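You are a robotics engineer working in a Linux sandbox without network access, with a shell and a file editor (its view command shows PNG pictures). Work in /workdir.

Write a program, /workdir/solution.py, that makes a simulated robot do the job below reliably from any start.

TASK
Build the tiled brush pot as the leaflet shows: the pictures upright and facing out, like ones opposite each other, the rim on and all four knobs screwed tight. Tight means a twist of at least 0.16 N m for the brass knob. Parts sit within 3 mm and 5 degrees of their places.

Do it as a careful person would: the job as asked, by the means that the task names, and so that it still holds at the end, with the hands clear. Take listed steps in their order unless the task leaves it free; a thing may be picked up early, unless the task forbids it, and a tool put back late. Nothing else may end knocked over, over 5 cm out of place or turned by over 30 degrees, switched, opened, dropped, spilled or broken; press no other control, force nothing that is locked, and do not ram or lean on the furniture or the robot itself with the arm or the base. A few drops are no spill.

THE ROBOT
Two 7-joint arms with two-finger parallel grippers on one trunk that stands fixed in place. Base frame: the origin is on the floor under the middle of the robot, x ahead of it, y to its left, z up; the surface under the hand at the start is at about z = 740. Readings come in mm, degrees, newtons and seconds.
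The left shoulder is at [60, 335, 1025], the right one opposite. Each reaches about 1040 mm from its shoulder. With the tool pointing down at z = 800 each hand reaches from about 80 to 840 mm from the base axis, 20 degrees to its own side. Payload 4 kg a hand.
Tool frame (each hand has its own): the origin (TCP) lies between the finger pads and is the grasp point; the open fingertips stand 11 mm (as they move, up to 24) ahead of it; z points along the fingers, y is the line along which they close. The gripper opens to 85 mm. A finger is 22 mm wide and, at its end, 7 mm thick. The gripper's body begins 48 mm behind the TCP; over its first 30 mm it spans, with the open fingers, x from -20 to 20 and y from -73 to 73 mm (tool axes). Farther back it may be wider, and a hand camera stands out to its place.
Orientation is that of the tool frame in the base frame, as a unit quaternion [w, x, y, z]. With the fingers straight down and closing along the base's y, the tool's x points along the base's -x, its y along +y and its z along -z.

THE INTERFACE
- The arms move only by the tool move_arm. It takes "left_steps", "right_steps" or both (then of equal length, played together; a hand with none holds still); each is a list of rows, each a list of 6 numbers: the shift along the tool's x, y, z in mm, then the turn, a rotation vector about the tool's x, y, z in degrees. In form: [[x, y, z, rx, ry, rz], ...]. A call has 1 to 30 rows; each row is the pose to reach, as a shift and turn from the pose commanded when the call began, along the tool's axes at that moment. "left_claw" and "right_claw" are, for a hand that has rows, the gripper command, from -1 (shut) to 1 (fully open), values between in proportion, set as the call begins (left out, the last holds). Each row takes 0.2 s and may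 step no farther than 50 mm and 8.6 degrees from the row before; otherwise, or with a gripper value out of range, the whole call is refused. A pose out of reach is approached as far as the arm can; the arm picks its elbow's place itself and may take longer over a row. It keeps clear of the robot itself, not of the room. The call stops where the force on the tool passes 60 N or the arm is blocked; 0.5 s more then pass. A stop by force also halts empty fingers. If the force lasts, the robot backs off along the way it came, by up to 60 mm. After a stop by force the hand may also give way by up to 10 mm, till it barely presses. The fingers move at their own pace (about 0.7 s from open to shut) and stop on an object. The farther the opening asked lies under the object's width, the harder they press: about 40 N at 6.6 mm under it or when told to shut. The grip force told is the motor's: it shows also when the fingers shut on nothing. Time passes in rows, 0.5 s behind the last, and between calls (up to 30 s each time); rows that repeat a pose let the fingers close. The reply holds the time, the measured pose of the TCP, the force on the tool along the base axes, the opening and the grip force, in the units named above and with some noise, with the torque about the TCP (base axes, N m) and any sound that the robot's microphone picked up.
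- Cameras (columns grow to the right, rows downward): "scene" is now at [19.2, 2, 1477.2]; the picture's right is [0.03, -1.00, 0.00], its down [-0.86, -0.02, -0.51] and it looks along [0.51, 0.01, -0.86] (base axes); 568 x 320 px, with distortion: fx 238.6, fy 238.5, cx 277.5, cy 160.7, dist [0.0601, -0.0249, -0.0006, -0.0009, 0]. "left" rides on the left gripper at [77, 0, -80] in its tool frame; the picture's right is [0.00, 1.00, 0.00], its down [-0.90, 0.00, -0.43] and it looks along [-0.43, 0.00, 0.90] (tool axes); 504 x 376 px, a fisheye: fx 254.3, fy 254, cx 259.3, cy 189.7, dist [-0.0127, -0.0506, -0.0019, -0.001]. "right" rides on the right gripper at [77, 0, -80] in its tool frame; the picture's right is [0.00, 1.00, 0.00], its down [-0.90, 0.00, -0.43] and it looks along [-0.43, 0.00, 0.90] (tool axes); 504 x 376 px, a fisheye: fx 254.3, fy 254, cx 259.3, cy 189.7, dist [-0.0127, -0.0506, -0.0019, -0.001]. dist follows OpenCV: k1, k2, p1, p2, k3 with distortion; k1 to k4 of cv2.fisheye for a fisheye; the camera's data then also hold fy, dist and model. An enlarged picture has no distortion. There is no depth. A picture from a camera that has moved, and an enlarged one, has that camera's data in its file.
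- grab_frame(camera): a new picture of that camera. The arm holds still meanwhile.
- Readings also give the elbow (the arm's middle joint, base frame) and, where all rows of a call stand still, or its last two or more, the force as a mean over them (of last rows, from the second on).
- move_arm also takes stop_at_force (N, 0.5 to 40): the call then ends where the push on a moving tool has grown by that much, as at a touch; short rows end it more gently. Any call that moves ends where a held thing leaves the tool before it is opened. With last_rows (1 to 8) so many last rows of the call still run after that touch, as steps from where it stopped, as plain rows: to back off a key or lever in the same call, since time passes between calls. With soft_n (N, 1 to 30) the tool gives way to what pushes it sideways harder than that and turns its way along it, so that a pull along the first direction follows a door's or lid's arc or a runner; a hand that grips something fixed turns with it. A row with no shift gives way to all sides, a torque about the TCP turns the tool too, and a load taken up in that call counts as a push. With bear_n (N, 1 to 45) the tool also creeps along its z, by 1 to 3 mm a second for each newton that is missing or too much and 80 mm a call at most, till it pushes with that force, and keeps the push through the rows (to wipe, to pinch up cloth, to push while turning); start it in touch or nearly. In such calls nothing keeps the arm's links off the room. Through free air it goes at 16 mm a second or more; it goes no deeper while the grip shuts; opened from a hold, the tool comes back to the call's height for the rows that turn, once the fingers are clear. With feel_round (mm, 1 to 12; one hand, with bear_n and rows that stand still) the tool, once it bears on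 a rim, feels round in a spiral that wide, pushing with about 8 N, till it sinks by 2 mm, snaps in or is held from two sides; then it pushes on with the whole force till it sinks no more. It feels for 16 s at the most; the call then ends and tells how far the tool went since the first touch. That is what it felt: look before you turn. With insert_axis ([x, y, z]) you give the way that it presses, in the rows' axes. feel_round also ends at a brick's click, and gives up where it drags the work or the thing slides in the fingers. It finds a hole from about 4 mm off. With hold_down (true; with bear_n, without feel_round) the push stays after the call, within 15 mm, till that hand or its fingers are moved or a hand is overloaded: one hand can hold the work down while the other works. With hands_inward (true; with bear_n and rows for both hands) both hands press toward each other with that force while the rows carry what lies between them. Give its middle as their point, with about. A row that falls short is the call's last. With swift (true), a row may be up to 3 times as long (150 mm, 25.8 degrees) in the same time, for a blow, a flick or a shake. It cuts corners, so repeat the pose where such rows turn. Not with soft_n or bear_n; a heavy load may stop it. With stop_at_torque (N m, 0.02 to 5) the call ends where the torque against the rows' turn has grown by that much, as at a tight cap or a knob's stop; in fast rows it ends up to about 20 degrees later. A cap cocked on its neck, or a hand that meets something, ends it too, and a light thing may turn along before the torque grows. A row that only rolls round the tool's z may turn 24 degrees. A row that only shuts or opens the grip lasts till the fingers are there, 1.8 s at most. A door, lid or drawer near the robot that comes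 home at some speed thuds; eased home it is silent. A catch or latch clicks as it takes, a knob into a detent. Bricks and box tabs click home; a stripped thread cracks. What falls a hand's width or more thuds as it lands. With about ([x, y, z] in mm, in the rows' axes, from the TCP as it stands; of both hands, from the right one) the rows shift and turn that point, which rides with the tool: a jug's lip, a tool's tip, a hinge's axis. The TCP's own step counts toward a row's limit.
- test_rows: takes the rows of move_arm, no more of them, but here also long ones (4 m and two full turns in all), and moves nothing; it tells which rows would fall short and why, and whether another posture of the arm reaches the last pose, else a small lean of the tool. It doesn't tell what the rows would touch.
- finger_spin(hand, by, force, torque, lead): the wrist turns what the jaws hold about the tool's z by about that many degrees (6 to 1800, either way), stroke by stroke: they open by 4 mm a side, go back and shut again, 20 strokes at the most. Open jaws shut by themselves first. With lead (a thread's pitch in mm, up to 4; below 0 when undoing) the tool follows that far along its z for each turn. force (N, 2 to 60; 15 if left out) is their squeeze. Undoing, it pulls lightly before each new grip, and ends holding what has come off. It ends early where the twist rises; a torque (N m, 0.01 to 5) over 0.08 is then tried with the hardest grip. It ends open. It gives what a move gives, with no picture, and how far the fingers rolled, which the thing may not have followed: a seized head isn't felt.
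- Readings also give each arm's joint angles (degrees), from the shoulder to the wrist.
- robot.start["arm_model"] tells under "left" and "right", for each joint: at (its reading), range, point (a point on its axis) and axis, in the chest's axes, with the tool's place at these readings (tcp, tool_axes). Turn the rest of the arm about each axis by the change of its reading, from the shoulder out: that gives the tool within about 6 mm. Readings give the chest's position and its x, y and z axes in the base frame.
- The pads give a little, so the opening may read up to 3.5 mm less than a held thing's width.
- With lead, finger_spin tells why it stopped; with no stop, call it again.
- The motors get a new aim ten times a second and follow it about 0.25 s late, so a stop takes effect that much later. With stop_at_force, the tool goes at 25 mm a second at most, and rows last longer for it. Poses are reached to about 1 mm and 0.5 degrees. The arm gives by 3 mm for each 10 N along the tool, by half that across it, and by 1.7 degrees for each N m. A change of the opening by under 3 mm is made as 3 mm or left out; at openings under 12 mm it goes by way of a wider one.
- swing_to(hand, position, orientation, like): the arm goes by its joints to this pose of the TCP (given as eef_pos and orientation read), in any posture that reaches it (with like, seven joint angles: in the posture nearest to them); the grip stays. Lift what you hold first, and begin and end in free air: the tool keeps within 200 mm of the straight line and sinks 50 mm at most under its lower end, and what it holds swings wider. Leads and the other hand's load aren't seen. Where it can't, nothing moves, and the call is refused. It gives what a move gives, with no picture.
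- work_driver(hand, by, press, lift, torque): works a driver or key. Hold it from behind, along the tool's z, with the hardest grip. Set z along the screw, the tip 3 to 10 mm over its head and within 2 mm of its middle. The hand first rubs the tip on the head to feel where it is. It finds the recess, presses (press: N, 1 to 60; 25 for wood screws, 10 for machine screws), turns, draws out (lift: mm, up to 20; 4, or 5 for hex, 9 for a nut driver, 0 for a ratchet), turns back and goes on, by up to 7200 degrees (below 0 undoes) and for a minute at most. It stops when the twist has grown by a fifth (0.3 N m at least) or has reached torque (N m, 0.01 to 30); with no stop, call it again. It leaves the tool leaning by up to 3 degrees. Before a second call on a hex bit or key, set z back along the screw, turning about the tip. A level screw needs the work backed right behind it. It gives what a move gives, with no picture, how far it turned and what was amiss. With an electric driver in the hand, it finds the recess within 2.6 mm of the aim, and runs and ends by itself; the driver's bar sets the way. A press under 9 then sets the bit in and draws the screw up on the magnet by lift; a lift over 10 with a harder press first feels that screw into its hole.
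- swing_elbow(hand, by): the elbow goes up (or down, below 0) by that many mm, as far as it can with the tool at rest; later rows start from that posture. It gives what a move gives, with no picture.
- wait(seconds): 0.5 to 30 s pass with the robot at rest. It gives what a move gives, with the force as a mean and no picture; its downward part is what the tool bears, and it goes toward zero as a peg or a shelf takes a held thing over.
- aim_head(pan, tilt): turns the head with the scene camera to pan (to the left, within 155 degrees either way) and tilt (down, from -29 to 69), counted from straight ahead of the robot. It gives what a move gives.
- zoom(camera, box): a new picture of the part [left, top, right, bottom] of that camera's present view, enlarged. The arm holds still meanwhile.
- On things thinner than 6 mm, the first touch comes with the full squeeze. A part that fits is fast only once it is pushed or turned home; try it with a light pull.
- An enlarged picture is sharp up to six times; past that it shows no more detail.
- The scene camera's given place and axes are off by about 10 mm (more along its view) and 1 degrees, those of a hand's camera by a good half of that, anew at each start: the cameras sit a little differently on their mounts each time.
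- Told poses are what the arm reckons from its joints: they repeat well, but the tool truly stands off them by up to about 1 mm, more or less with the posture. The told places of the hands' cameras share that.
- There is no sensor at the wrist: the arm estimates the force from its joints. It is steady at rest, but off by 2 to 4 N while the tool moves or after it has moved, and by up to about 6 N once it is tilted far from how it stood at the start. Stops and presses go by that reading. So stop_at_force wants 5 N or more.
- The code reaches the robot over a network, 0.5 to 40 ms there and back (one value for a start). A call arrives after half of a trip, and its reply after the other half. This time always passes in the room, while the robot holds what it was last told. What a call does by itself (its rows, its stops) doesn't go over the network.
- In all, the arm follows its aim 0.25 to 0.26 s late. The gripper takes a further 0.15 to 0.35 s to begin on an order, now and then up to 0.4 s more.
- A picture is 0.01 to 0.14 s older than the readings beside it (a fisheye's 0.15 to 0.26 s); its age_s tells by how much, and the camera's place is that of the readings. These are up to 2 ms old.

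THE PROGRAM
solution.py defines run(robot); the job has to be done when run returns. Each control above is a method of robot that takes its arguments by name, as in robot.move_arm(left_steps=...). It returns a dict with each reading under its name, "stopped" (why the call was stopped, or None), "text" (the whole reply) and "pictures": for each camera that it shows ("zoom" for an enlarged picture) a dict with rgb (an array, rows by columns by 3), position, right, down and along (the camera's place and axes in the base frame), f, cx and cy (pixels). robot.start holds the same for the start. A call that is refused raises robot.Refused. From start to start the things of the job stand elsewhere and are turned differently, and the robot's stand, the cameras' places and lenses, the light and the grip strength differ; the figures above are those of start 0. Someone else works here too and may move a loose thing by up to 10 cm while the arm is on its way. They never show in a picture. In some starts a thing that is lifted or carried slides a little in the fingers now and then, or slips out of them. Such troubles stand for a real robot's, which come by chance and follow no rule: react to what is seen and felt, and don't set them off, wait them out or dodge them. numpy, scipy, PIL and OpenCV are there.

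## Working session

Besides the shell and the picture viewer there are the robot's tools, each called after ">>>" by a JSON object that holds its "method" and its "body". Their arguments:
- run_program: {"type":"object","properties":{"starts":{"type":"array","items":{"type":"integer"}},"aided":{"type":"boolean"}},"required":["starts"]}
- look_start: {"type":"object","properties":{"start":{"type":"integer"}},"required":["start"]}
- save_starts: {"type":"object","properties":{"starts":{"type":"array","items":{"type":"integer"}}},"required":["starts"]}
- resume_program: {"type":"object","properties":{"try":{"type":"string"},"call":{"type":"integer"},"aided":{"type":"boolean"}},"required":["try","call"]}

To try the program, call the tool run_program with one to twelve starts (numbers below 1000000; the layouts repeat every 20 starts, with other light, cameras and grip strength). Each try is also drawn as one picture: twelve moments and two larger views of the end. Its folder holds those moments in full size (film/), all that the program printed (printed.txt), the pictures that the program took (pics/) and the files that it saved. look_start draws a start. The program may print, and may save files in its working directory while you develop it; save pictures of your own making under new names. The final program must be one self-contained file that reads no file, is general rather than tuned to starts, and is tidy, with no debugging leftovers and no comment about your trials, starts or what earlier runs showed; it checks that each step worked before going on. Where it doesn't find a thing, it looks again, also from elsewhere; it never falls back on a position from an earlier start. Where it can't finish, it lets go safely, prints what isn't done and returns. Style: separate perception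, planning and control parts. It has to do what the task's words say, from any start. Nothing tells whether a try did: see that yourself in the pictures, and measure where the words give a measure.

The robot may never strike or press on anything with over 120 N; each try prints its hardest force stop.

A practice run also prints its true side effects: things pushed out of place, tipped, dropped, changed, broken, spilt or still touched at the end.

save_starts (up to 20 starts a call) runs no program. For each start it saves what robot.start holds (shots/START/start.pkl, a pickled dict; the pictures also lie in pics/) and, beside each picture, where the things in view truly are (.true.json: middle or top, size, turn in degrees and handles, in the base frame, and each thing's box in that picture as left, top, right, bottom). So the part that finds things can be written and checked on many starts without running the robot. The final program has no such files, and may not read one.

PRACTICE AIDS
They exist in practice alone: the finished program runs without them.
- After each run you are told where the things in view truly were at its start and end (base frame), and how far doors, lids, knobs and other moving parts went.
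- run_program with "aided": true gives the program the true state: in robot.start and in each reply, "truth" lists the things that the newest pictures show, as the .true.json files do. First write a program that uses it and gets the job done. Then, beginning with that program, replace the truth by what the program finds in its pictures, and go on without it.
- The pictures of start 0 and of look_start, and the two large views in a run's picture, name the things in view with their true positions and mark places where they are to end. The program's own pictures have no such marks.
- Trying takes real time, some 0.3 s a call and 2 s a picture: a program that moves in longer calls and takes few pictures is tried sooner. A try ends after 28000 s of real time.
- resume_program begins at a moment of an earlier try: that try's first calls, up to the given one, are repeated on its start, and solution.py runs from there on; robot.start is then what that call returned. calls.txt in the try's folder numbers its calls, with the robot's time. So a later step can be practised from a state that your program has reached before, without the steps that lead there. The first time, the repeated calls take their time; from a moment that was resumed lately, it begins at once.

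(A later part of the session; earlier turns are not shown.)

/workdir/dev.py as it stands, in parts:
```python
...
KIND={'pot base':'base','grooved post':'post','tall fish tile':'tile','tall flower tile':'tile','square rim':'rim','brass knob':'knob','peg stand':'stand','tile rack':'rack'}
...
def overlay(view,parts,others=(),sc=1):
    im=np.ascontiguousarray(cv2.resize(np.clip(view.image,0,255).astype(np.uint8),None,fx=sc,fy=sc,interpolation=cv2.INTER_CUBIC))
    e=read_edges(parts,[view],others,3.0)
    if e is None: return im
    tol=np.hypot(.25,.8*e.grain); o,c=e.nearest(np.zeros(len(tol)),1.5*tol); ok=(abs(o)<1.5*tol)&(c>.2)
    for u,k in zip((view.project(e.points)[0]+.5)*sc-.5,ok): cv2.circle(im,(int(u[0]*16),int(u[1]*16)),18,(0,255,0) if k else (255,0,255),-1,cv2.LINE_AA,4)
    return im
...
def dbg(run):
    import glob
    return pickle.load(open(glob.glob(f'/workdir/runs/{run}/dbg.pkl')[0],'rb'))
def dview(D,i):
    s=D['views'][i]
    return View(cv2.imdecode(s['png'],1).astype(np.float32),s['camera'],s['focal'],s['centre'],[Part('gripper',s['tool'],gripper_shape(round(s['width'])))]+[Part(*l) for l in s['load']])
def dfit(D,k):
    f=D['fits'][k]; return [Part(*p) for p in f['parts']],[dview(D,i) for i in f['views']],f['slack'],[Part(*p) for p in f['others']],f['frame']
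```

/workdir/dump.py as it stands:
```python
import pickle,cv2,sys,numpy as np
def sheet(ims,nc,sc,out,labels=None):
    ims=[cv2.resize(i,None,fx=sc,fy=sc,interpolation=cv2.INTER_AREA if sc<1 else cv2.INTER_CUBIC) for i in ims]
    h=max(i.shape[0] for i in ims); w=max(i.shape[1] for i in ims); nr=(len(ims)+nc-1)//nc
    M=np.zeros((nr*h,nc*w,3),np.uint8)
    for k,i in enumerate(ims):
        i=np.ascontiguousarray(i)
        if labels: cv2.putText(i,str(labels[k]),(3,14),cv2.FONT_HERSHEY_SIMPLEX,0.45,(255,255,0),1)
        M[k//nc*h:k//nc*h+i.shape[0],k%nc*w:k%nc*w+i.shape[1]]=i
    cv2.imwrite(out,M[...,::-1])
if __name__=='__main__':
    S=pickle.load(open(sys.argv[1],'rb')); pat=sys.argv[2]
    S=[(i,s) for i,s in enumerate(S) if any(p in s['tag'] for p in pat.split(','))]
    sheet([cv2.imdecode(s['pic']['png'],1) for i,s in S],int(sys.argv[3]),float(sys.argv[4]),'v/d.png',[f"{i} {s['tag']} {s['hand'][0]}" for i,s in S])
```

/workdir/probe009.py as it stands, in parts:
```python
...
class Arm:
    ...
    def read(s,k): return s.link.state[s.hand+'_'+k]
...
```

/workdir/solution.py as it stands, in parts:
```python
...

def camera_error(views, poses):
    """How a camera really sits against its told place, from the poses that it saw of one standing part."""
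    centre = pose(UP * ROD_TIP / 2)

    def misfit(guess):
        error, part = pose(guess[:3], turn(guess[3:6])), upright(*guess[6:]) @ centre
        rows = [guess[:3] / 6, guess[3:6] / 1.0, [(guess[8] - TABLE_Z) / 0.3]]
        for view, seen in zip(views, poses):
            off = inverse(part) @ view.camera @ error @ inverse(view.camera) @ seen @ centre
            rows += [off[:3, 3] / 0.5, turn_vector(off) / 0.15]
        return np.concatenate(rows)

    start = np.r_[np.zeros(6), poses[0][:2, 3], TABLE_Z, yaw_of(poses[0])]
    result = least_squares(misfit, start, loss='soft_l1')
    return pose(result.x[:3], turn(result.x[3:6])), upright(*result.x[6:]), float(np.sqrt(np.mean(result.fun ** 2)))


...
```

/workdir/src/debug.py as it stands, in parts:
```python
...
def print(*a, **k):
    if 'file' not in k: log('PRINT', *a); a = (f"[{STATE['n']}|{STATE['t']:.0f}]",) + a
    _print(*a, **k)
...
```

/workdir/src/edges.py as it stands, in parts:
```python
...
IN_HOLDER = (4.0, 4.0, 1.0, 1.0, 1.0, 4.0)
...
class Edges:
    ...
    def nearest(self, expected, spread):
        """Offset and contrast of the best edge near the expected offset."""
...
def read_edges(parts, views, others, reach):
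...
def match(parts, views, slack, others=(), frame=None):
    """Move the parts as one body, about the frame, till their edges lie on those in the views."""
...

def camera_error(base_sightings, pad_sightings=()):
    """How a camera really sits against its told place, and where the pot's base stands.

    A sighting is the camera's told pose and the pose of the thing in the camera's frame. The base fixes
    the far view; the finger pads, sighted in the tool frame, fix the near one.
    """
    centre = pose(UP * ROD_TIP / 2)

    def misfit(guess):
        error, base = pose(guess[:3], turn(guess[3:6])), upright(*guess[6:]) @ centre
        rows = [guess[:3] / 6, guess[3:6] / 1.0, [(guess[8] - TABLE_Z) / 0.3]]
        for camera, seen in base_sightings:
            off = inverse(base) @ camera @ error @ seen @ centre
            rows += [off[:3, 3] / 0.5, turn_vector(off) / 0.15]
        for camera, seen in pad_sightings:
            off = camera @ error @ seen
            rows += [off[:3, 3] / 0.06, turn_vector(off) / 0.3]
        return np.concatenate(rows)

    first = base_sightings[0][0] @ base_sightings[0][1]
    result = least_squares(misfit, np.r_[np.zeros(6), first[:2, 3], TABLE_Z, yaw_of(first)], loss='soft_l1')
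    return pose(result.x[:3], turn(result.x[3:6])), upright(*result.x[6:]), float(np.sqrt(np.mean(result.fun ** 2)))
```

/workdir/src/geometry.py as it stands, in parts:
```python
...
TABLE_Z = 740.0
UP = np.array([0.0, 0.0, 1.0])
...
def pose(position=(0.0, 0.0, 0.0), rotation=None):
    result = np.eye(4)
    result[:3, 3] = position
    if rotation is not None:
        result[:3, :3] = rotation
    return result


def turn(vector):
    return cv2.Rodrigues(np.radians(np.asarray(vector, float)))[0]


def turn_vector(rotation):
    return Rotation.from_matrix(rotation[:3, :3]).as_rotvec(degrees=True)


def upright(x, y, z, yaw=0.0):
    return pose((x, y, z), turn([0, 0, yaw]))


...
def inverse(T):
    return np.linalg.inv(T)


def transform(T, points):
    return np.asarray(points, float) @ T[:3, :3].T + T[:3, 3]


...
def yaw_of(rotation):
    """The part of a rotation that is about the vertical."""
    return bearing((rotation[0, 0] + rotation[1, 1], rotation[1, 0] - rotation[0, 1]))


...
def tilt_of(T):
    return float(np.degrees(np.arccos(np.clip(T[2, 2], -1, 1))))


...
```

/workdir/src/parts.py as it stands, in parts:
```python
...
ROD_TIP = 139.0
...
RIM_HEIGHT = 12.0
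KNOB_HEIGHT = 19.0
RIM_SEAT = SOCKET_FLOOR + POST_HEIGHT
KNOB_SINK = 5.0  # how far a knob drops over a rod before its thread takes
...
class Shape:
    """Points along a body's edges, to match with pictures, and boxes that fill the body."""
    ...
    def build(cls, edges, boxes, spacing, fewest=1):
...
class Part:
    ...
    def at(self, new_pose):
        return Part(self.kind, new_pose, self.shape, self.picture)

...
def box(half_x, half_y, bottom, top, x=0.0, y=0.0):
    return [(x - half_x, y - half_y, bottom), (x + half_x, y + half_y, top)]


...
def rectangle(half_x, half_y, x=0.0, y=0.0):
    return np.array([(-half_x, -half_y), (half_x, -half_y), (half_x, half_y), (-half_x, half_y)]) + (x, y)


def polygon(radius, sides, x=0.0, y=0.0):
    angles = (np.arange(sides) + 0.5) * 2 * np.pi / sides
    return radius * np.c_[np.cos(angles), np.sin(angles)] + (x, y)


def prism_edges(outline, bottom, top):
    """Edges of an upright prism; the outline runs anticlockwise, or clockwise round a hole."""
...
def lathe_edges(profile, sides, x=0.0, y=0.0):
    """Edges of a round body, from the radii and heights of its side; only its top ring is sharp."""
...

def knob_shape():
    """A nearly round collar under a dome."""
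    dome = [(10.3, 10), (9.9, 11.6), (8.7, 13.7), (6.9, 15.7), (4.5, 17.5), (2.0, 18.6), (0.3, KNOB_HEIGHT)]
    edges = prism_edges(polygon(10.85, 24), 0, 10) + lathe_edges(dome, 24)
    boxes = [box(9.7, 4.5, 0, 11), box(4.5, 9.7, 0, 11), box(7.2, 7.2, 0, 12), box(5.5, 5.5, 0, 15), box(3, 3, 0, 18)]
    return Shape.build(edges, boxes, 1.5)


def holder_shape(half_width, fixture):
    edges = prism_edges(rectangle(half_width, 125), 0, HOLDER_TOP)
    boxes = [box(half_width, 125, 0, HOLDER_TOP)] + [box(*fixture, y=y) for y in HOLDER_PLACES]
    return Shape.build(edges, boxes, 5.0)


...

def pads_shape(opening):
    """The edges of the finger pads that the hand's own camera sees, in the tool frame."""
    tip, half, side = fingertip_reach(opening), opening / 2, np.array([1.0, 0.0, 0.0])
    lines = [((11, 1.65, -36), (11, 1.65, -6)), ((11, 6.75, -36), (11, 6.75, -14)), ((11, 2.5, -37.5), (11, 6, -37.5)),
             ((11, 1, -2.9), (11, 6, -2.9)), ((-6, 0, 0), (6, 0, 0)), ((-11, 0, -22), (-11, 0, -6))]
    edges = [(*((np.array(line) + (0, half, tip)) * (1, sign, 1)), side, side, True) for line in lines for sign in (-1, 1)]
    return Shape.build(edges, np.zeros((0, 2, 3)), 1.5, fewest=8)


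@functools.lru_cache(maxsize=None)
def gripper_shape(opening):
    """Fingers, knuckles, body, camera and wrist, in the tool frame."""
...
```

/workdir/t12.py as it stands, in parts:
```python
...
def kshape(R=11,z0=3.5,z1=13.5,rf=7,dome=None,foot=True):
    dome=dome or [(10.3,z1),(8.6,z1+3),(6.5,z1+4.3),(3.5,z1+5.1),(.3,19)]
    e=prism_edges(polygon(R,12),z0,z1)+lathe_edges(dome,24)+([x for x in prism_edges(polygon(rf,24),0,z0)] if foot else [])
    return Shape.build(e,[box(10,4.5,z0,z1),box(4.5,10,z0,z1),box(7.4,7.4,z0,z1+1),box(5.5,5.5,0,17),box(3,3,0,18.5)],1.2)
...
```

View /workdir/v/d.png

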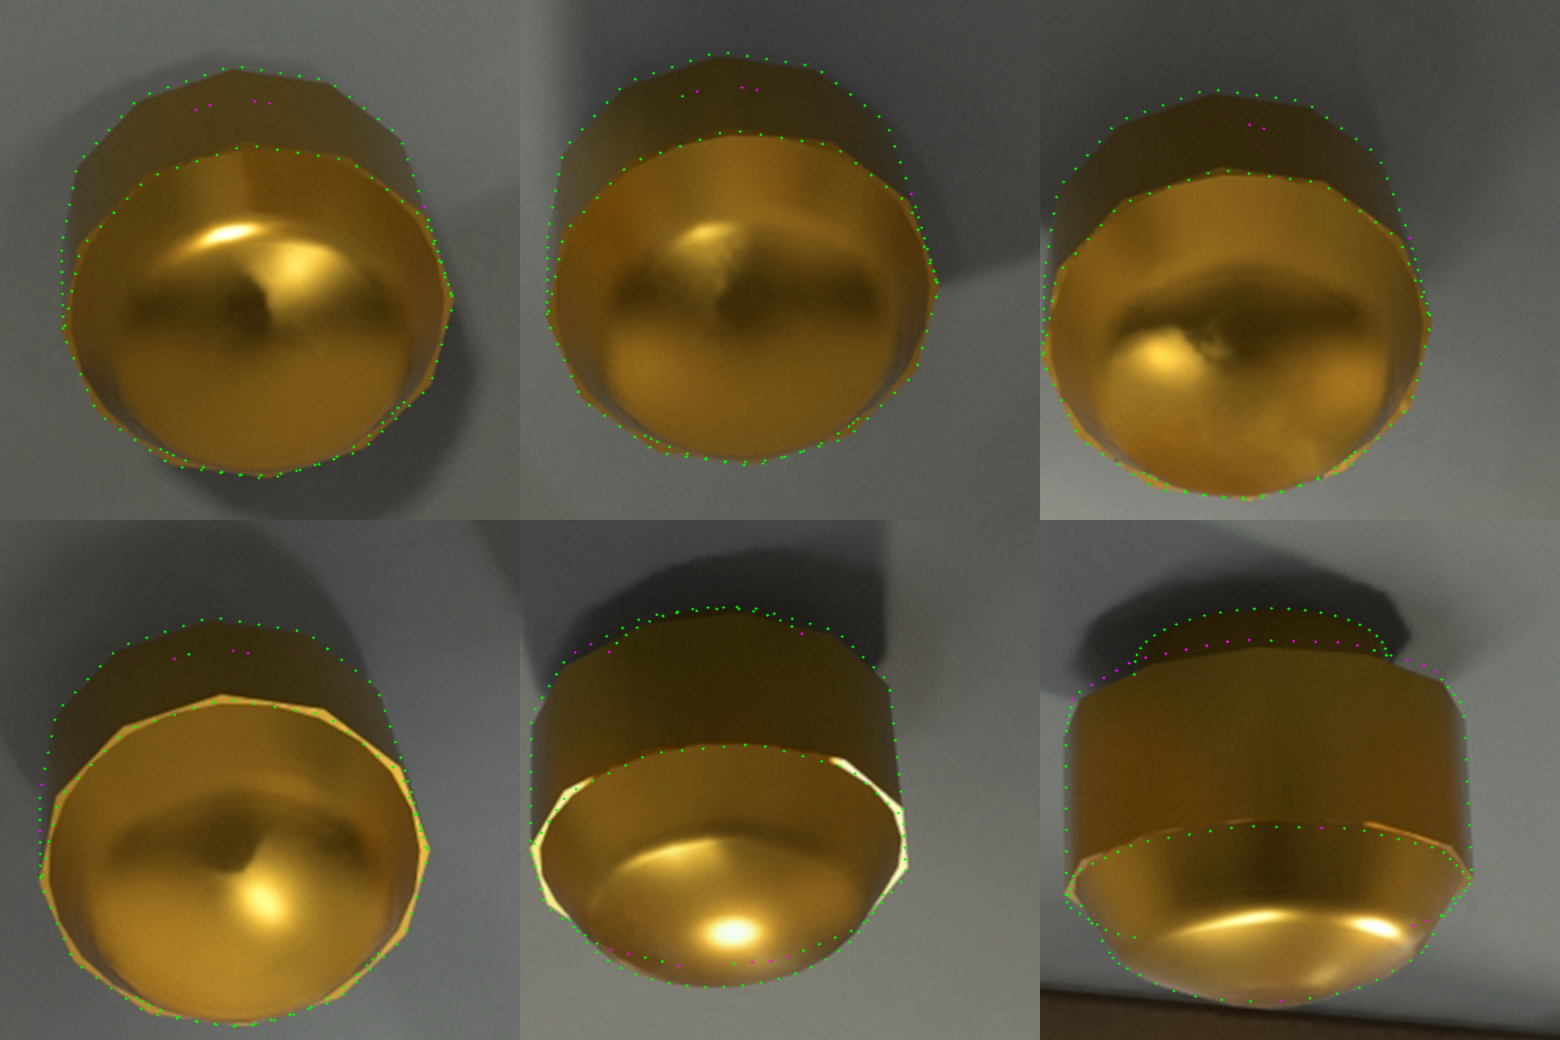

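```bash
cd /workdir; cat > t13.py <<'E'
from t12 import *
from scipy.optimize import minimize
vs=[dview(D,i) for i in range(31,37)]
def cost(p):
    R,z0,z1,rf,r1,h1,r2,h2,top,x,y,yaw,dx,dy=p
    S=kshape(R,z0,z1,rf,[(10.3,z1),(r1,h1),(r2,h2),(3.2,top-.45),(.3,top)]); out=[]
    for i,v in enumerate(vs):
        k=Part('knob',upright(x+dx*(i>3),y+dy*(i>3),740,yaw),S); e=read_edges([k],[v],(),2.0)
        o,c=e.nearest(np.zeros(len(e.points)),np.full(len(e.points),.35)); out.append(np.mean(c*np.exp(-.5*(o/.15)**2)))
    return -np.mean(out)
p=np.array([11,3.9,13.5,7,8.5,16.5,6.3,17.9,19,563.15,-336.95,19.7,-.3,0]); c=cost(p); print(c)
for st in (.3,.15,.15,.07,.07):
    for j in range(len(p)):
        for s in (-1,1):
            for _ in range(4):
                q=p.copy(); q[j]+=s*st*(4 if j==11 else 1); cq=cost(q)
                if cq<c: p,c=q,cq
                else: break
    print(c,p)
E
time python t13.py
```

```text
0.7720537444394016 [-0.25  0.91 -0.28] [ 0.21 -0.19  0.23]
-0.49180868990043497
-0.5325246919398073 [  11.      4.2    13.5     6.4     8.5    16.5     6.6    17.9    19.9   563.15 -336.95   19.7    -0.6     0.  ]
-0.5383007269497418 [  11.      4.2    13.35    6.4     8.5    16.5     6.45   17.9    19.75  563.15 -336.95   19.7    -0.6    -0.15]
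-0.5577359657459994 [  11.      4.2    13.35    6.4     8.5    16.5     6.45   17.9    19.9   563.15 -336.95   19.7    -0.45   -0.3 ]
-0.5764356878743029 [  11.07    4.27   13.35    6.12    8.5    16.43    6.31   17.97   19.9   563.15 -336.95   19.14   -0.31   -0.37]
-0.5845445605617312 [  11.07    4.27   13.35    6.12    8.57   16.43    6.38   18.04   19.97  563.15 -337.02   19.14   -0.24   -0.37]
real	0m7.409s
user	0m7.694s
sys	0m0.048s
```

```bash
cd /workdir; python - <<'E'
p='src/parts.py'; s=open(p).read()
i=s.index('def pads_shape'); j=s.index('@functools.lru_cache(maxsize=None)\ndef gripper_shape')
s=s[:i]+s[j:]
i=s.index('def knob_shape'); j=s.index('def holder_shape')
s=s[:i]+'''def knob_shape():
    """A narrow foot, a twelve-sided collar and a dome."""
    dome = [(10.3, 13.3), (8.5, 16.4), (6.35, 17.9), (3.2, 19.0), (0.3, 19.4)]
    edges = prism_edges(polygon(11.0, 12), 4.15, 13.3) + lathe_edges(dome, 24)
    boxes = [box(10, 4.3, 4, 13.3), box(4.3, 10, 4, 13.3), box(7.4, 7.4, 4, 14), box(5.5, 5.5, 0, 17), box(3, 3, 0, 18.5)]
    return Shape.build(edges, boxes, 1.2)


'''+s[j:]
s=s.replace("KNOB_HEIGHT = 19.0\n","")
open(p,'w').write(s)
p='src/edges.py'; s=open(p).read()
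i=s.index('def camera_error')
s=s[:i]+'''def camera_error(views, poses):
    """How a camera really sits against its told place, from the poses that it saw of the pot's base."""
    centre = pose(UP * ROD_TIP / 2)

    def misfit(guess):
        error, base = pose(guess[:3], turn(guess[3:6])), upright(*guess[6:]) @ centre
        rows = [guess[:3] / 6, guess[3:6] / 1.0, [(guess[8] - TABLE_Z) / 0.3]]
        for view, seen in zip(views, poses):
            off = inverse(base) @ view.camera @ error @ inverse(view.camera) @ seen @ centre
            rows += [off[:3, 3] / 0.5, turn_vector(off) / 0.15]
        return np.concatenate(rows)

    start = np.r_[np.zeros(6), poses[0][:2, 3], TABLE_Z, yaw_of(poses[0])]
    result = least_squares(misfit, start, loss='soft_l1')
    return pose(result.x[:3], turn(result.x[3:6])), upright(*result.x[6:]), float(np.sqrt(np.mean(result.fun ** 2)))
'''
open(p,'w').write(s)
E
cat > t12.py <<'E'
from dev import *
ims=[]
for run in ('012_start0','012_start1'):
  D=dbg(run)
  for k,f in enumerate(D['fits']):
    if f['parts'][0][0] in('tile','knob') and len(f['views'])==1 and f['who'] in('locate','check_load'):
        Pp,Vv,sl,O,fr=dfit(D,k); vi=D['views'][f['views'][0]]; T=vi['tool']; kind=Pp[0].kind
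        tr=min([t for t in vi['truth'] if KIND.get(t['name'])==kind],key=lambda t:np.linalg.norm(t['centre']-Pp[0].middle))
        if kind=='knob':
            m,p=max([(match([p:=Pp[0].at(Pp[0].pose@upright(0,0,0,y))],Vv,(3,1,3 if fr is not None else .7,.3,.3,5),O,fr),p) for y in (0,10,20)],key=lambda a:a[0].support); fit=p.at(m.motion@p.pose); s=m.support; mid=transform(fit.pose,(0,0,9.5)); c=np.array(tr['centre'])+(0,0,.5*(fr is None))
        else: fit=Pp[0].at(f['motion']@Pp[0].pose); s=f['support']; mid=fit.middle; c=np.array(tr['centre'])
        print(run[-1],k,kind,f['who'][:6],vi['hand'][0],f's{s:.2f}','fit-truth (tool axes)',(mid-c)@T[:3,:3],'tilt',round(tilt_of(fit.pose),1),tr['tilt'],tr['size'],tr['foot_top_z'],'fit foot',round(fit.pose[2,3],1))
E
python t12.py
```

```text
0 13 tile locate l s0.68 fit-truth (tool axes) [-0.54 -0.99  2.07] tilt 0.4 0 [75.0, 7.0, 99.0] [752.0, 851.0] fit foot 750.4
0 14 tile locate l s0.65 fit-truth (tool axes) [-0.83 -1.22  2.32] tilt 0.6 0 [75.0, 7.0, 99.0] [752.0, 851.0] fit foot 750.2
0 15 tile locate l s0.63 fit-truth (tool axes) [-0.62 -0.77  2.04] tilt 0.5 0 [75.0, 7.0, 99.0] [752.0, 851.0] fit foot 750.5
0 16 tile locate l s0.47 fit-truth (tool axes) [-0.88 -0.54  2.15] tilt 0.6 0 [75.0, 7.0, 99.0] [752.0, 851.0] fit foot 750.4
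0 53 tile locate r s0.64 fit-truth (tool axes) [-1.04 -0.07  1.94] tilt 0.6 0 [75.0, 7.0, 99.0] [752.0, 851.0] fit foot 750.6
0 56 tile check_ r s0.36 fit-truth (tool axes) [ 2.58 -0.22  2.02] tilt 3.7 1 [75.0, 7.0, 99.0] [891.0, 991.0] fit foot 889.6
0 59 tile check_ r s0.39 fit-truth (tool axes) [-1.52 -0.78  3.2 ] tilt 3.3 3 [75.0, 7.0, 99.0] [889.0, 993.0] fit foot 888.5
0 62 tile check_ r s0.41 fit-truth (tool axes) [-1.77 -0.55  1.76] tilt 0.4 0 [75.0, 7.0, 99.0] [893.0, 993.0] fit foot 891.8
0 64 tile locate r s0.61 fit-truth (tool axes) [-1.62  0.98  1.62] tilt 0.0 0 [75.0, 7.0, 99.0] [752.0, 851.0] fit foot 750.9
0 67 tile check_ r s0.30 fit-truth (tool axes) [ 1.56 -0.42  5.29] tilt 3.7 0 [75.0, 7.0, 99.0] [891.0, 991.0] fit foot 886.3
0 70 tile check_ r s0.33 fit-truth (tool axes) [-2.26 -0.88  2.47] tilt 1.0 1 [75.0, 7.0, 99.0] [895.0, 996.0] fit foot 893.2
0 73 tile check_ r s0.34 fit-truth (tool axes) [-2.57 -0.67  3.87] tilt 0.1 0 [75.0, 7.0, 99.0] [892.0, 992.0] fit foot 888.8
0 79 tile locate l s0.68 fit-truth (tool axes) [-0.5  -1.23  2.23] tilt 0.5 0 [75.0, 7.0, 99.0] [752.0, 851.0] fit foot 750.3
0 80 tile locate l s0.16 fit-truth (tool axes) [-29.69 -47.74   1.08] tilt 0.1 0 [75.0, 7.0, 99.0] [752.0, 851.0] fit foot 751.7
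0 81 tile locate l s0.58 fit-truth (tool axes) [-0.82 -0.92  2.5 ] tilt 1.1 0 [75.0, 7.0, 99.0] [752.0, 851.0] fit foot 750.0
0 88 tile check_ r s0.41 fit-truth (tool axes) [-1.47 -0.23  3.26] tilt 0.4 0 [75.0, 7.0, 99.0] [894.0, 994.0] fit foot 891.3
0 91 tile check_ r s0.35 fit-truth (tool axes) [-0.87 -0.64  1.02] tilt 1.0 1 [75.0, 7.0, 99.0] [894.0, 994.0] fit foot 893.5
0 93 tile locate r s0.56 fit-truth (tool axes) [-1.09  1.28  0.98] tilt 0.1 0 [75.0, 7.0, 99.0] [752.0, 851.0] fit foot 751.5
0 96 tile check_ r s0.61 fit-truth (tool axes) [ 0.21 -1.07 -0.48] tilt 0.2 0 [75.0, 7.0, 99.0] [890.0, 990.0] fit foot 891.0
0 98 tile locate r s0.65 fit-truth (tool axes) [-0.43 -0.2   1.77] tilt 0.7 0 [75.0, 7.0, 99.0] [752.0, 851.0] fit foot 750.7
0 101 tile check_ r s0.49 fit-truth (tool axes) [ 0.4  -0.45  0.17] tilt 0.4 1 [75.0, 7.0, 99.0] [891.0, 991.0] fit foot 891.3
0 116 knob locate l s0.58 fit-truth (tool axes) [ 0.35 -0.57 -0.48] tilt 0.1 0 [22.0, 22.0, 19.0] [740.0, 759.0] fit foot 740.5
0 119 knob check_ l s0.52 fit-truth (tool axes) [-0.45 -0.67 -0.42] tilt 0.2 0 [22.0, 22.0, 19.0] [900.0, 919.0] fit foot 899.9
0 122 knob check_ l s0.52 fit-truth (tool axes) [-0.36  0.07 -0.29] tilt 0.2 1 [22.0, 22.0, 19.0] [901.0, 921.0] fit foot 901.8
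0 125 knob check_ l s0.51 fit-truth (tool axes) [-0.    0.02 -0.57] tilt 0.4 1 [22.0, 22.0, 19.0] [901.0, 920.0] fit foot 901.1
0 135 knob check_ l s0.58 fit-truth (tool axes) [ 0.05  0.07 -0.44] tilt 0.2 0 [22.0, 22.0, 19.0] [904.0, 923.0] fit foot 903.9
0 138 knob check_ l s0.64 fit-truth (tool axes) [-0.08  0.21  0.27] tilt 0.4 1 [22.0, 22.0, 19.0] [901.0, 921.0] fit foot 901.2
0 141 knob check_ l s0.64 fit-truth (tool axes) [-0.19  0.76  0.61] tilt 0.4 1 [22.0, 22.0, 19.0] [902.0, 921.0] fit foot 901.9
0 155 knob locate r s0.57 fit-truth (tool axes) [-0.07 -0.73 -0.74] tilt 0.1 0 [22.0, 22.0, 19.0] [740.0, 759.0] fit foot 740.7
0 158 knob check_ r s0.55 fit-truth (tool axes) [ 0.27 -1.14  0.09] tilt 0.2 0 [22.0, 22.0, 19.0] [899.0, 918.0] fit foot 899.4
0 171 knob locate l s0.51 fit-truth (tool axes) [-0.4   0.02 -1.05] tilt 0.1 0 [22.0, 22.0, 19.0] [740.0, 759.0] fit foot 740.9
0 185 knob check_ l s0.54 fit-truth (tool axes) [0.65 0.19 0.06] tilt 1.0 0 [22.0, 22.0, 19.0] [898.0, 917.0] fit foot 898.6
0 188 knob check_ l s0.54 fit-truth (tool axes) [ 0.1  -0.44 -0.45] tilt 0.8 1 [22.0, 22.0, 19.0] [899.0, 919.0] fit foot 900.0
0 191 knob check_ l s0.42 fit-truth (tool axes) [ 0.18 -0.62  0.16] tilt 0.3 3 [22.0, 22.0, 19.0] [898.0, 918.0] fit foot 898.4
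1 13 tile locate r s0.71 fit-truth (tool axes) [-0.28  1.76  2.25] tilt 0.3 0 [75.0, 7.0, 99.0] [752.0, 851.0] fit foot 750.4
1 14 tile locate r s0.64 fit-truth (tool axes) [-0.15  1.44  2.8 ] tilt 0.7 0 [75.0, 7.0, 99.0] [752.0, 851.0] fit foot 749.8
1 15 tile locate r s0.63 fit-truth (tool axes) [-0.35  1.72  2.48] tilt 1.0 0 [75.0, 7.0, 99.0] [752.0, 851.0] fit foot 750.2
1 16 tile locate r s0.57 fit-truth (tool axes) [-0.12  1.53  2.35] tilt 0.5 0 [75.0, 7.0, 99.0] [752.0, 851.0] fit foot 750.3
1 53 tile locate r s0.66 fit-truth (tool axes) [0.61 0.57 1.51] tilt 0.5 0 [75.0, 7.0, 99.0] [752.0, 851.0] fit foot 751.0
1 56 tile check_ r s0.41 fit-truth (tool axes) [-0.82 -0.66  0.08] tilt 1.1 1 [75.0, 7.0, 99.0] [891.0, 991.0] fit foot 891.4
1 58 tile locate r s0.69 fit-truth (tool axes) [ 0.15 -0.22  1.37] tilt 0.6 0 [75.0, 7.0, 99.0] [752.0, 851.0] fit foot 751.1
1 61 tile check_ r s0.70 fit-truth (tool axes) [0.01 0.82 0.95] tilt 1.0 1 [75.0, 7.0, 99.0] [892.0, 992.0] fit foot 891.6
1 63 tile locate r s0.59 fit-truth (tool axes) [-2.06 -0.39  1.25] tilt 0.6 0 [75.0, 7.0, 99.0] [752.0, 851.0] fit foot 751.2
1 66 tile check_ r s0.65 fit-truth (tool axes) [ 0.27 -0.33  0.55] tilt 0.7 1 [75.0, 7.0, 99.0] [890.0, 991.0] fit foot 891.0
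1 68 tile locate r s0.61 fit-truth (tool axes) [0.53 0.13 1.32] tilt 0.5 0 [75.0, 7.0, 99.0] [752.0, 851.0] fit foot 751.2
1 71 tile check_ r s0.61 fit-truth (tool axes) [-0.38 -0.37  0.52] tilt 0.7 0 [75.0, 7.0, 99.0] [892.0, 992.0] fit foot 892.0
```

```bash
cd /workdir; cat > t12.py <<'E'
from dev import *
data=[]
for run in ('012_start0','012_start1','013_start2'):
  D=dbg(run)
  for k,f in enumerate(D['fits']):
    if f['parts'][0][0]=='tile' and f['who']=='locate' and f['support']>.5:
        Pp,Vv,sl,O,fr=dfit(D,k); p=f['motion']@Pp[0].pose
        data.append((upright(*p[:2,3],752,yaw_of(p)),Vv,O))
print(len(data))
def tshape(hx,hy,z0,z1): return Shape.build(prism_edges(rectangle(hx,hy),z0,z1),[box(hx,hy,z0,z1)],5.0,fewest=12)
for par in [(37.5,3.5,0,99),(37.5,3.5,0,98),(37.5,3.5,0,97),(37.5,3.5,0,96),(37,3.5,0,98),(36.5,3.5,0,99),(37,3.5,0,99),(37.5,3.3,0,98),(37.5,3.7,0,98)]:
    S=tshape(*par); ms=[match([Part('tile',p,S)],V,(2,2,.1,.5,.1,1),O) for p,V,O in data]
    print(par,np.round(np.mean([m.support for m in ms]),3),np.array([m.support for m in ms])[::3])
E
time python t12.py
```

```text
20
(37.5, 3.5, 0, 99) 0.495 [0.49 0.56 0.35 0.45 0.36 0.51 0.53]
(37.5, 3.5, 0, 98) 0.579 [0.61 0.61 0.48 0.62 0.5  0.57 0.63]
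(37.5, 3.5, 0, 97) 0.59 [0.68 0.53 0.56 0.73 0.57 0.58 0.65]
(37.5, 3.5, 0, 96) 0.573 [0.66 0.58 0.58 0.68 0.55 0.46 0.6 ]
(37, 3.5, 0, 98) 0.533 [0.57 0.57 0.5  0.55 0.47 0.54 0.51]
(36.5, 3.5, 0, 99) 0.415 [0.29 0.57 0.33 0.47 0.37 0.46 0.28]
(37, 3.5, 0, 99) 0.58 [0.66 0.53 0.56 0.68 0.53 0.6  0.6 ]
(37.5, 3.3, 0, 98) 0.547 [0.58 0.53 0.52 0.65 0.64 0.42 0.66]
(37.5, 3.7, 0, 98) 0.473 [0.57 0.39 0.37 0.54 0.47 0.52 0.53]
real	0m6.494s
user	0m12.095s
sys	0m0.582s
```

```bash
cd /workdir; cat >> t12.py <<'E'
S=tshape(37.5,3.5,0,97.3); ims=[]
for i in (0,4,5,11,15,17):
    p,V,O=data[i]; m=match([Part('tile',p,S)],V,(2,2,.1,.5,.1,1),O)
    ims.append(overlay(V[0],[Part('tile',m.motion@p,S)],O,1.5))
sheet(ims,3,.7,'v/d.png')
E
sed -i 's/^for par in \[.*\]:/for par in [(37.5,3.5,0,97.3),(37.5,3.4,0,97.3),(37.3,3.4,0,97.5),(37.7,3.4,0,96.5),(37.5,3.4,-1,97.3),(37.5,3.4,1,97.3)]:/' t12.py; python t12.py
```

```text
20
(37.5, 3.5, 0, 97.3) 0.592 [0.67 0.56 0.54 0.72 0.56 0.59 0.66]
(37.5, 3.4, 0, 97.3) 0.585 [0.66 0.54 0.6  0.73 0.63 0.52 0.67]
(37.3, 3.4, 0, 97.5) 0.571 [0.66 0.48 0.61 0.7  0.63 0.5  0.62]
(37.7, 3.4, 0, 96.5) 0.561 [0.63 0.52 0.56 0.71 0.62 0.5  0.67]
(37.5, 3.4, -1, 97.3) 0.586 [0.66 0.54 0.58 0.72 0.63 0.51 0.67]
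(37.5, 3.4, 1, 97.3) 0.561 [0.66 0.53 0.57 0.74 0.62 0.45 0.66]
```

View /workdir/v/d.png

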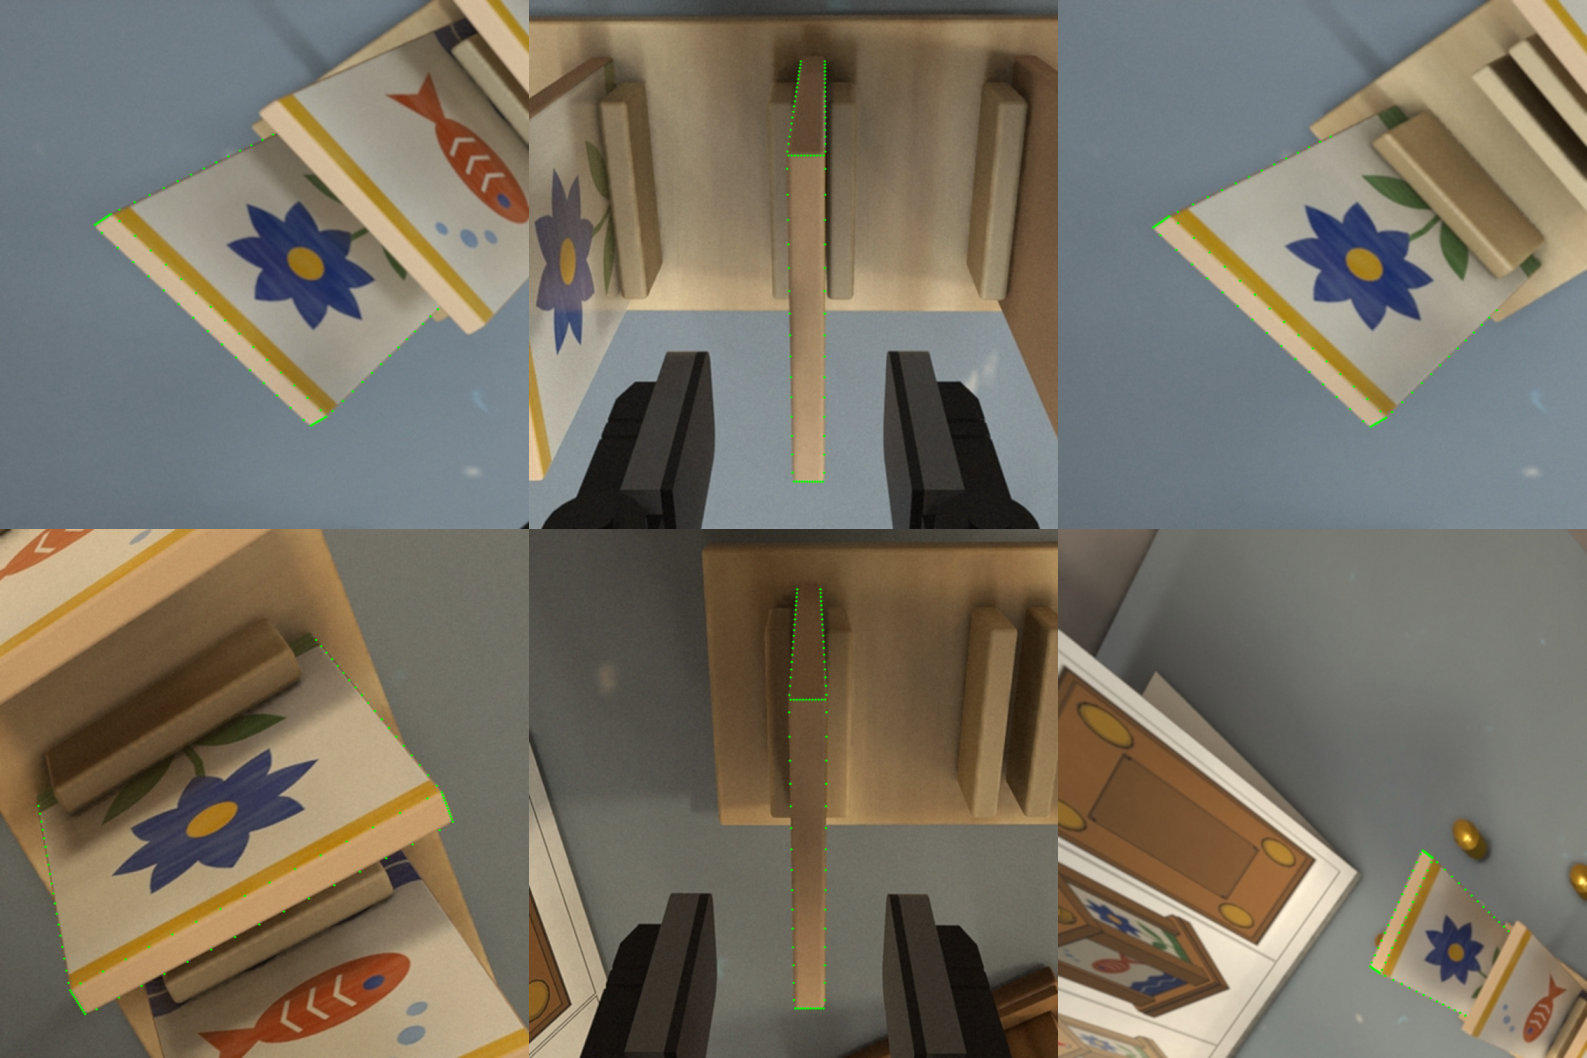

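```bash
cd /workdir; cat > t12.py <<'E'
from dev import *
def tshape(hx,hy,z0,z1): return Shape.build(prism_edges(rectangle(hx,hy),z0,z1),[box(hx,hy,z0,z1)],5.0,fewest=12)
data=[]
for run in ('012_start0','012_start1'):
  D=dbg(run)
  for k,f in enumerate(D['fits']):
    if f['parts'][0][0]=='tile' and f['who'] in('check_load','locate') and f['support']>.25:
        Pp,Vv,sl,O,fr=dfit(D,k); vi=D['views'][f['views'][0]]
        tr=min([t for t in vi['truth'] if KIND.get(t['name'])=='tile'],key=lambda t:np.linalg.norm(t['centre']-Pp[0].middle))
        p=Pp[0].pose
        if fr is not None: p=upright(*tr['centre'][:2],tr['centre'][2]-49.5,yaw_of(p))
        data.append((run[-1],k,p,Vv,O,fr,tr,vi['tool']))
for par in [(37.5,3.5,0,99),(37.2,3.45,0.3,98.3),(37.0,3.45,0.5,98.5),(37.0,3.45,0,98.0)]:
  S=tshape(*par); print(par); L=[];H=[]
  for r,k,p,V,O,fr,tr,T in data:
    m=match([Part('tile',p,S)],V,(1.5,1,4,.5,1,.7) if fr is not None else IN_HOLDER,O,fr); q=m.motion@p
    d=(transform(q,(0,0,49.5))-tr['centre'])@T[:3,:3]
    if fr is not None: H.append(np.r_[d,m.support]); print('   ',r,k,f's{m.support:.2f}',d,turn_vector(m.motion)@T[:3,:3],tr['tilt'])
    else: L.append(np.r_[d[:2],752-q[2,3],m.support])
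  print(' rack',np.mean(L,0),np.std(L,0),' hand',np.mean(H,0),np.std(H,0))
E
python t12.py
```

```text
(37.5, 3.5, 0, 99)
    0 56 s0.42 [-0.75 -0.39  0.46] [-0.49  0.2  -0.17] 1
    0 59 s0.29 [ 1.49 -0.41  4.42] [ 0.27 -0.1  -0.03] 3
    0 62 s0.36 [-1.31 -0.39  0.29] [-0.41 -0.48 -0.2 ] 0
    0 67 s0.36 [-0.62 -0.34  1.25] [ 0.09  0.26 -0.3 ] 0
    0 70 s0.43 [-1.63 -0.83  0.36] [ 0.3  -1.32 -0.14] 1
    0 73 s0.37 [-1.78 -0.76  1.24] [ 0.22 -0.31 -0.08] 0
    0 88 s0.40 [-0.6  -0.22  0.22] [ 0.2  -0.2   0.13] 0
    0 91 s0.36 [-1.02 -0.61  1.63] [-0.54 -0.65 -0.14] 1
    0 96 s0.61 [ 0.22 -1.08 -0.5 ] [ 0.14 -0.13 -0.35] 0
    0 101 s0.48 [ 0.44 -0.47  0.03] [-0.05  0.38 -0.17] 1
    1 56 s0.41 [-0.49 -0.69 -0.03] [-0.41  0.41  0.03] 1
    1 61 s0.70 [0.02 0.83 0.94] [ 0.28  0.96 -0.34] 1
    1 66 s0.65 [ 0.27 -0.34  0.55] [ 0.38 -0.63 -0.03] 1
    1 71 s0.57 [-0.36 -0.41  0.5 ] [0.12 0.68 0.18] 0
 rack [-0.57  0.11  1.42  0.63] [0.69 1.03 0.46 0.06]  hand [-0.44 -0.44  0.81  0.46] [0.85 0.42 1.14 0.12]
(37.2, 3.45, 0.3, 98.3)
    0 56 s0.43 [-0.14 -0.35 -0.8 ] [-0.51  0.24 -0.18] 1
    0 59 s0.28 [ 1.61 -0.42  4.69] [0.18 0.18 0.  ] 3
    0 62 s0.40 [-0.71 -0.53 -0.92] [-0.2  -0.45 -0.07] 0
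    0 67 s0.36 [ 0.01 -0.34 -0.16] [ 0.1   0.27 -0.26] 0
    0 70 s0.43 [-1.13 -0.75 -0.55] [ 0.29 -1.21 -0.24] 1
    0 73 s0.39 [-0.88 -0.56 -1.05] [ 0.02 -0.43 -0.21] 0
    0 88 s0.43 [ 0.02 -0.11 -1.16] [ 0.19 -0.18  0.01] 0
    0 91 s0.39 [-0.03 -0.59 -0.98] [-0.51 -0.82 -0.09] 1
    0 96 s0.62 [ 0.6  -1.06 -1.02] [ 0.14  0.01 -0.38] 0
    0 101 s0.49 [ 1.07 -0.45 -1.25] [-0.06  0.42 -0.18] 1
    1 56 s0.41 [ 0.24 -0.66 -1.36] [-0.42  0.44  0.01] 1
    1 61 s0.70 [ 0.75  0.85 -0.39] [ 0.27  0.99 -0.33] 1
    1 66 s0.65 [ 0.99 -0.33 -0.78] [ 0.37 -0.6  -0.04] 1
    1 71 s0.57 [ 0.37 -0.38 -0.83] [0.1  0.71 0.17] 0
 rack [-0.22  0.3  -0.24  0.62] [0.63 0.66 0.28 0.07]  hand [ 0.2  -0.41 -0.47  0.47] [0.75 0.41 1.47 0.12]
(37.0, 3.45, 0.5, 98.5)
    0 56 s0.41 [ 0.08 -0.34 -0.65] [-0.51  0.23 -0.19] 1
    0 59 s0.30 [ 2.   -0.54  4.3 ] [0.38 0.1  0.07] 3
    0 62 s0.41 [-0.6  -0.49 -0.41] [-0.19 -0.4  -0.15] 0
    0 67 s0.27 [ 0.41 -0.33 -0.64] [ 0.11  0.18 -0.26] 0
    0 70 s0.33 [-1.49 -0.87  1.55] [ 0.26 -0.91 -0.14] 1
    0 73 s0.39 [-0.58 -0.57 -1.17] [ 0.02 -0.48 -0.17] 0
    0 88 s0.43 [ 0.29 -0.16 -1.28] [ 0.26 -0.26  0.02] 0
    0 91 s0.37 [ 0.25 -0.66 -1.01] [-0.49 -0.86  0.02] 1
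    0 96 s0.63 [ 0.91 -1.05 -1.18] [ 0.14 -0.04 -0.38] 0
    0 101 s0.51 [ 1.15 -0.44 -2.07] [-0.05  0.89 -0.2 ] 1
    1 56 s0.42 [ 0.16 -0.66 -1.31] [-0.42  0.92  0.01] 1
    1 61 s0.70 [ 1.06  0.86 -0.48] [ 0.28  0.93 -0.34] 1
    1 66 s0.65 [ 1.31 -0.32 -0.89] [ 0.38 -0.66 -0.03] 1
    1 71 s0.56 [ 0.69 -0.38 -0.94] [0.12 0.65 0.18] 0
 rack [ 0.12  0.41 -0.7   0.61] [0.7  0.44 0.26 0.08]  hand [ 0.4  -0.43 -0.44  0.46] [0.87 0.42 1.52 0.13]
(37.0, 3.45, 0, 98.0)
    0 56 s0.43 [ 0.02 -0.35 -0.97] [-0.51  0.26 -0.18] 1
    0 59 s0.32 [ 2.24 -0.61  2.65] [ 0.57 -0.13  0.04] 3
    0 62 s0.39 [-0.7  -0.31 -0.62] [-0.44 -0.35 -0.3 ] 0
    0 67 s0.29 [ 0.47 -0.33 -1.36] [ 0.11  0.15 -0.25] 0
    0 70 s0.31 [-0.97 -0.81 -0.79] [ 0.28 -1.21 -0.14] 1
    0 73 s0.42 [-0.58 -0.78 -1.71] [ 0.26 -0.48  0.01] 0
    0 88 s0.38 [ 0.2  -0.18 -1.46] [ 0.27 -0.19  0.05] 0
    0 91 s0.36 [-0.24 -0.57  0.03] [-0.55 -0.62 -0.18] 1
    0 96 s0.62 [ 0.92 -1.05 -1.7 ] [ 0.14 -0.04 -0.38] 0
    0 101 s0.49 [ 1.2  -0.46 -1.37] [-0.07  0.44 -0.18] 1
    1 56 s0.42 [ 0.14 -0.66 -1.8 ] [-0.43  0.92  0.  ] 1
    1 61 s0.70 [ 1.05  0.86 -0.98] [ 0.28  0.92 -0.34] 1
    1 66 s0.65 [ 1.31 -0.33 -1.39] [ 0.38 -0.66 -0.03] 1
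    1 71 s0.61 [ 0.68 -0.38 -1.43] [0.12 0.65 0.17] 0
 rack [-0.07  0.42 -0.96  0.6 ] [0.84 0.46 0.23 0.08]  hand [ 0.41 -0.42 -0.92  0.46] [0.86 0.43 1.1  0.13]
```

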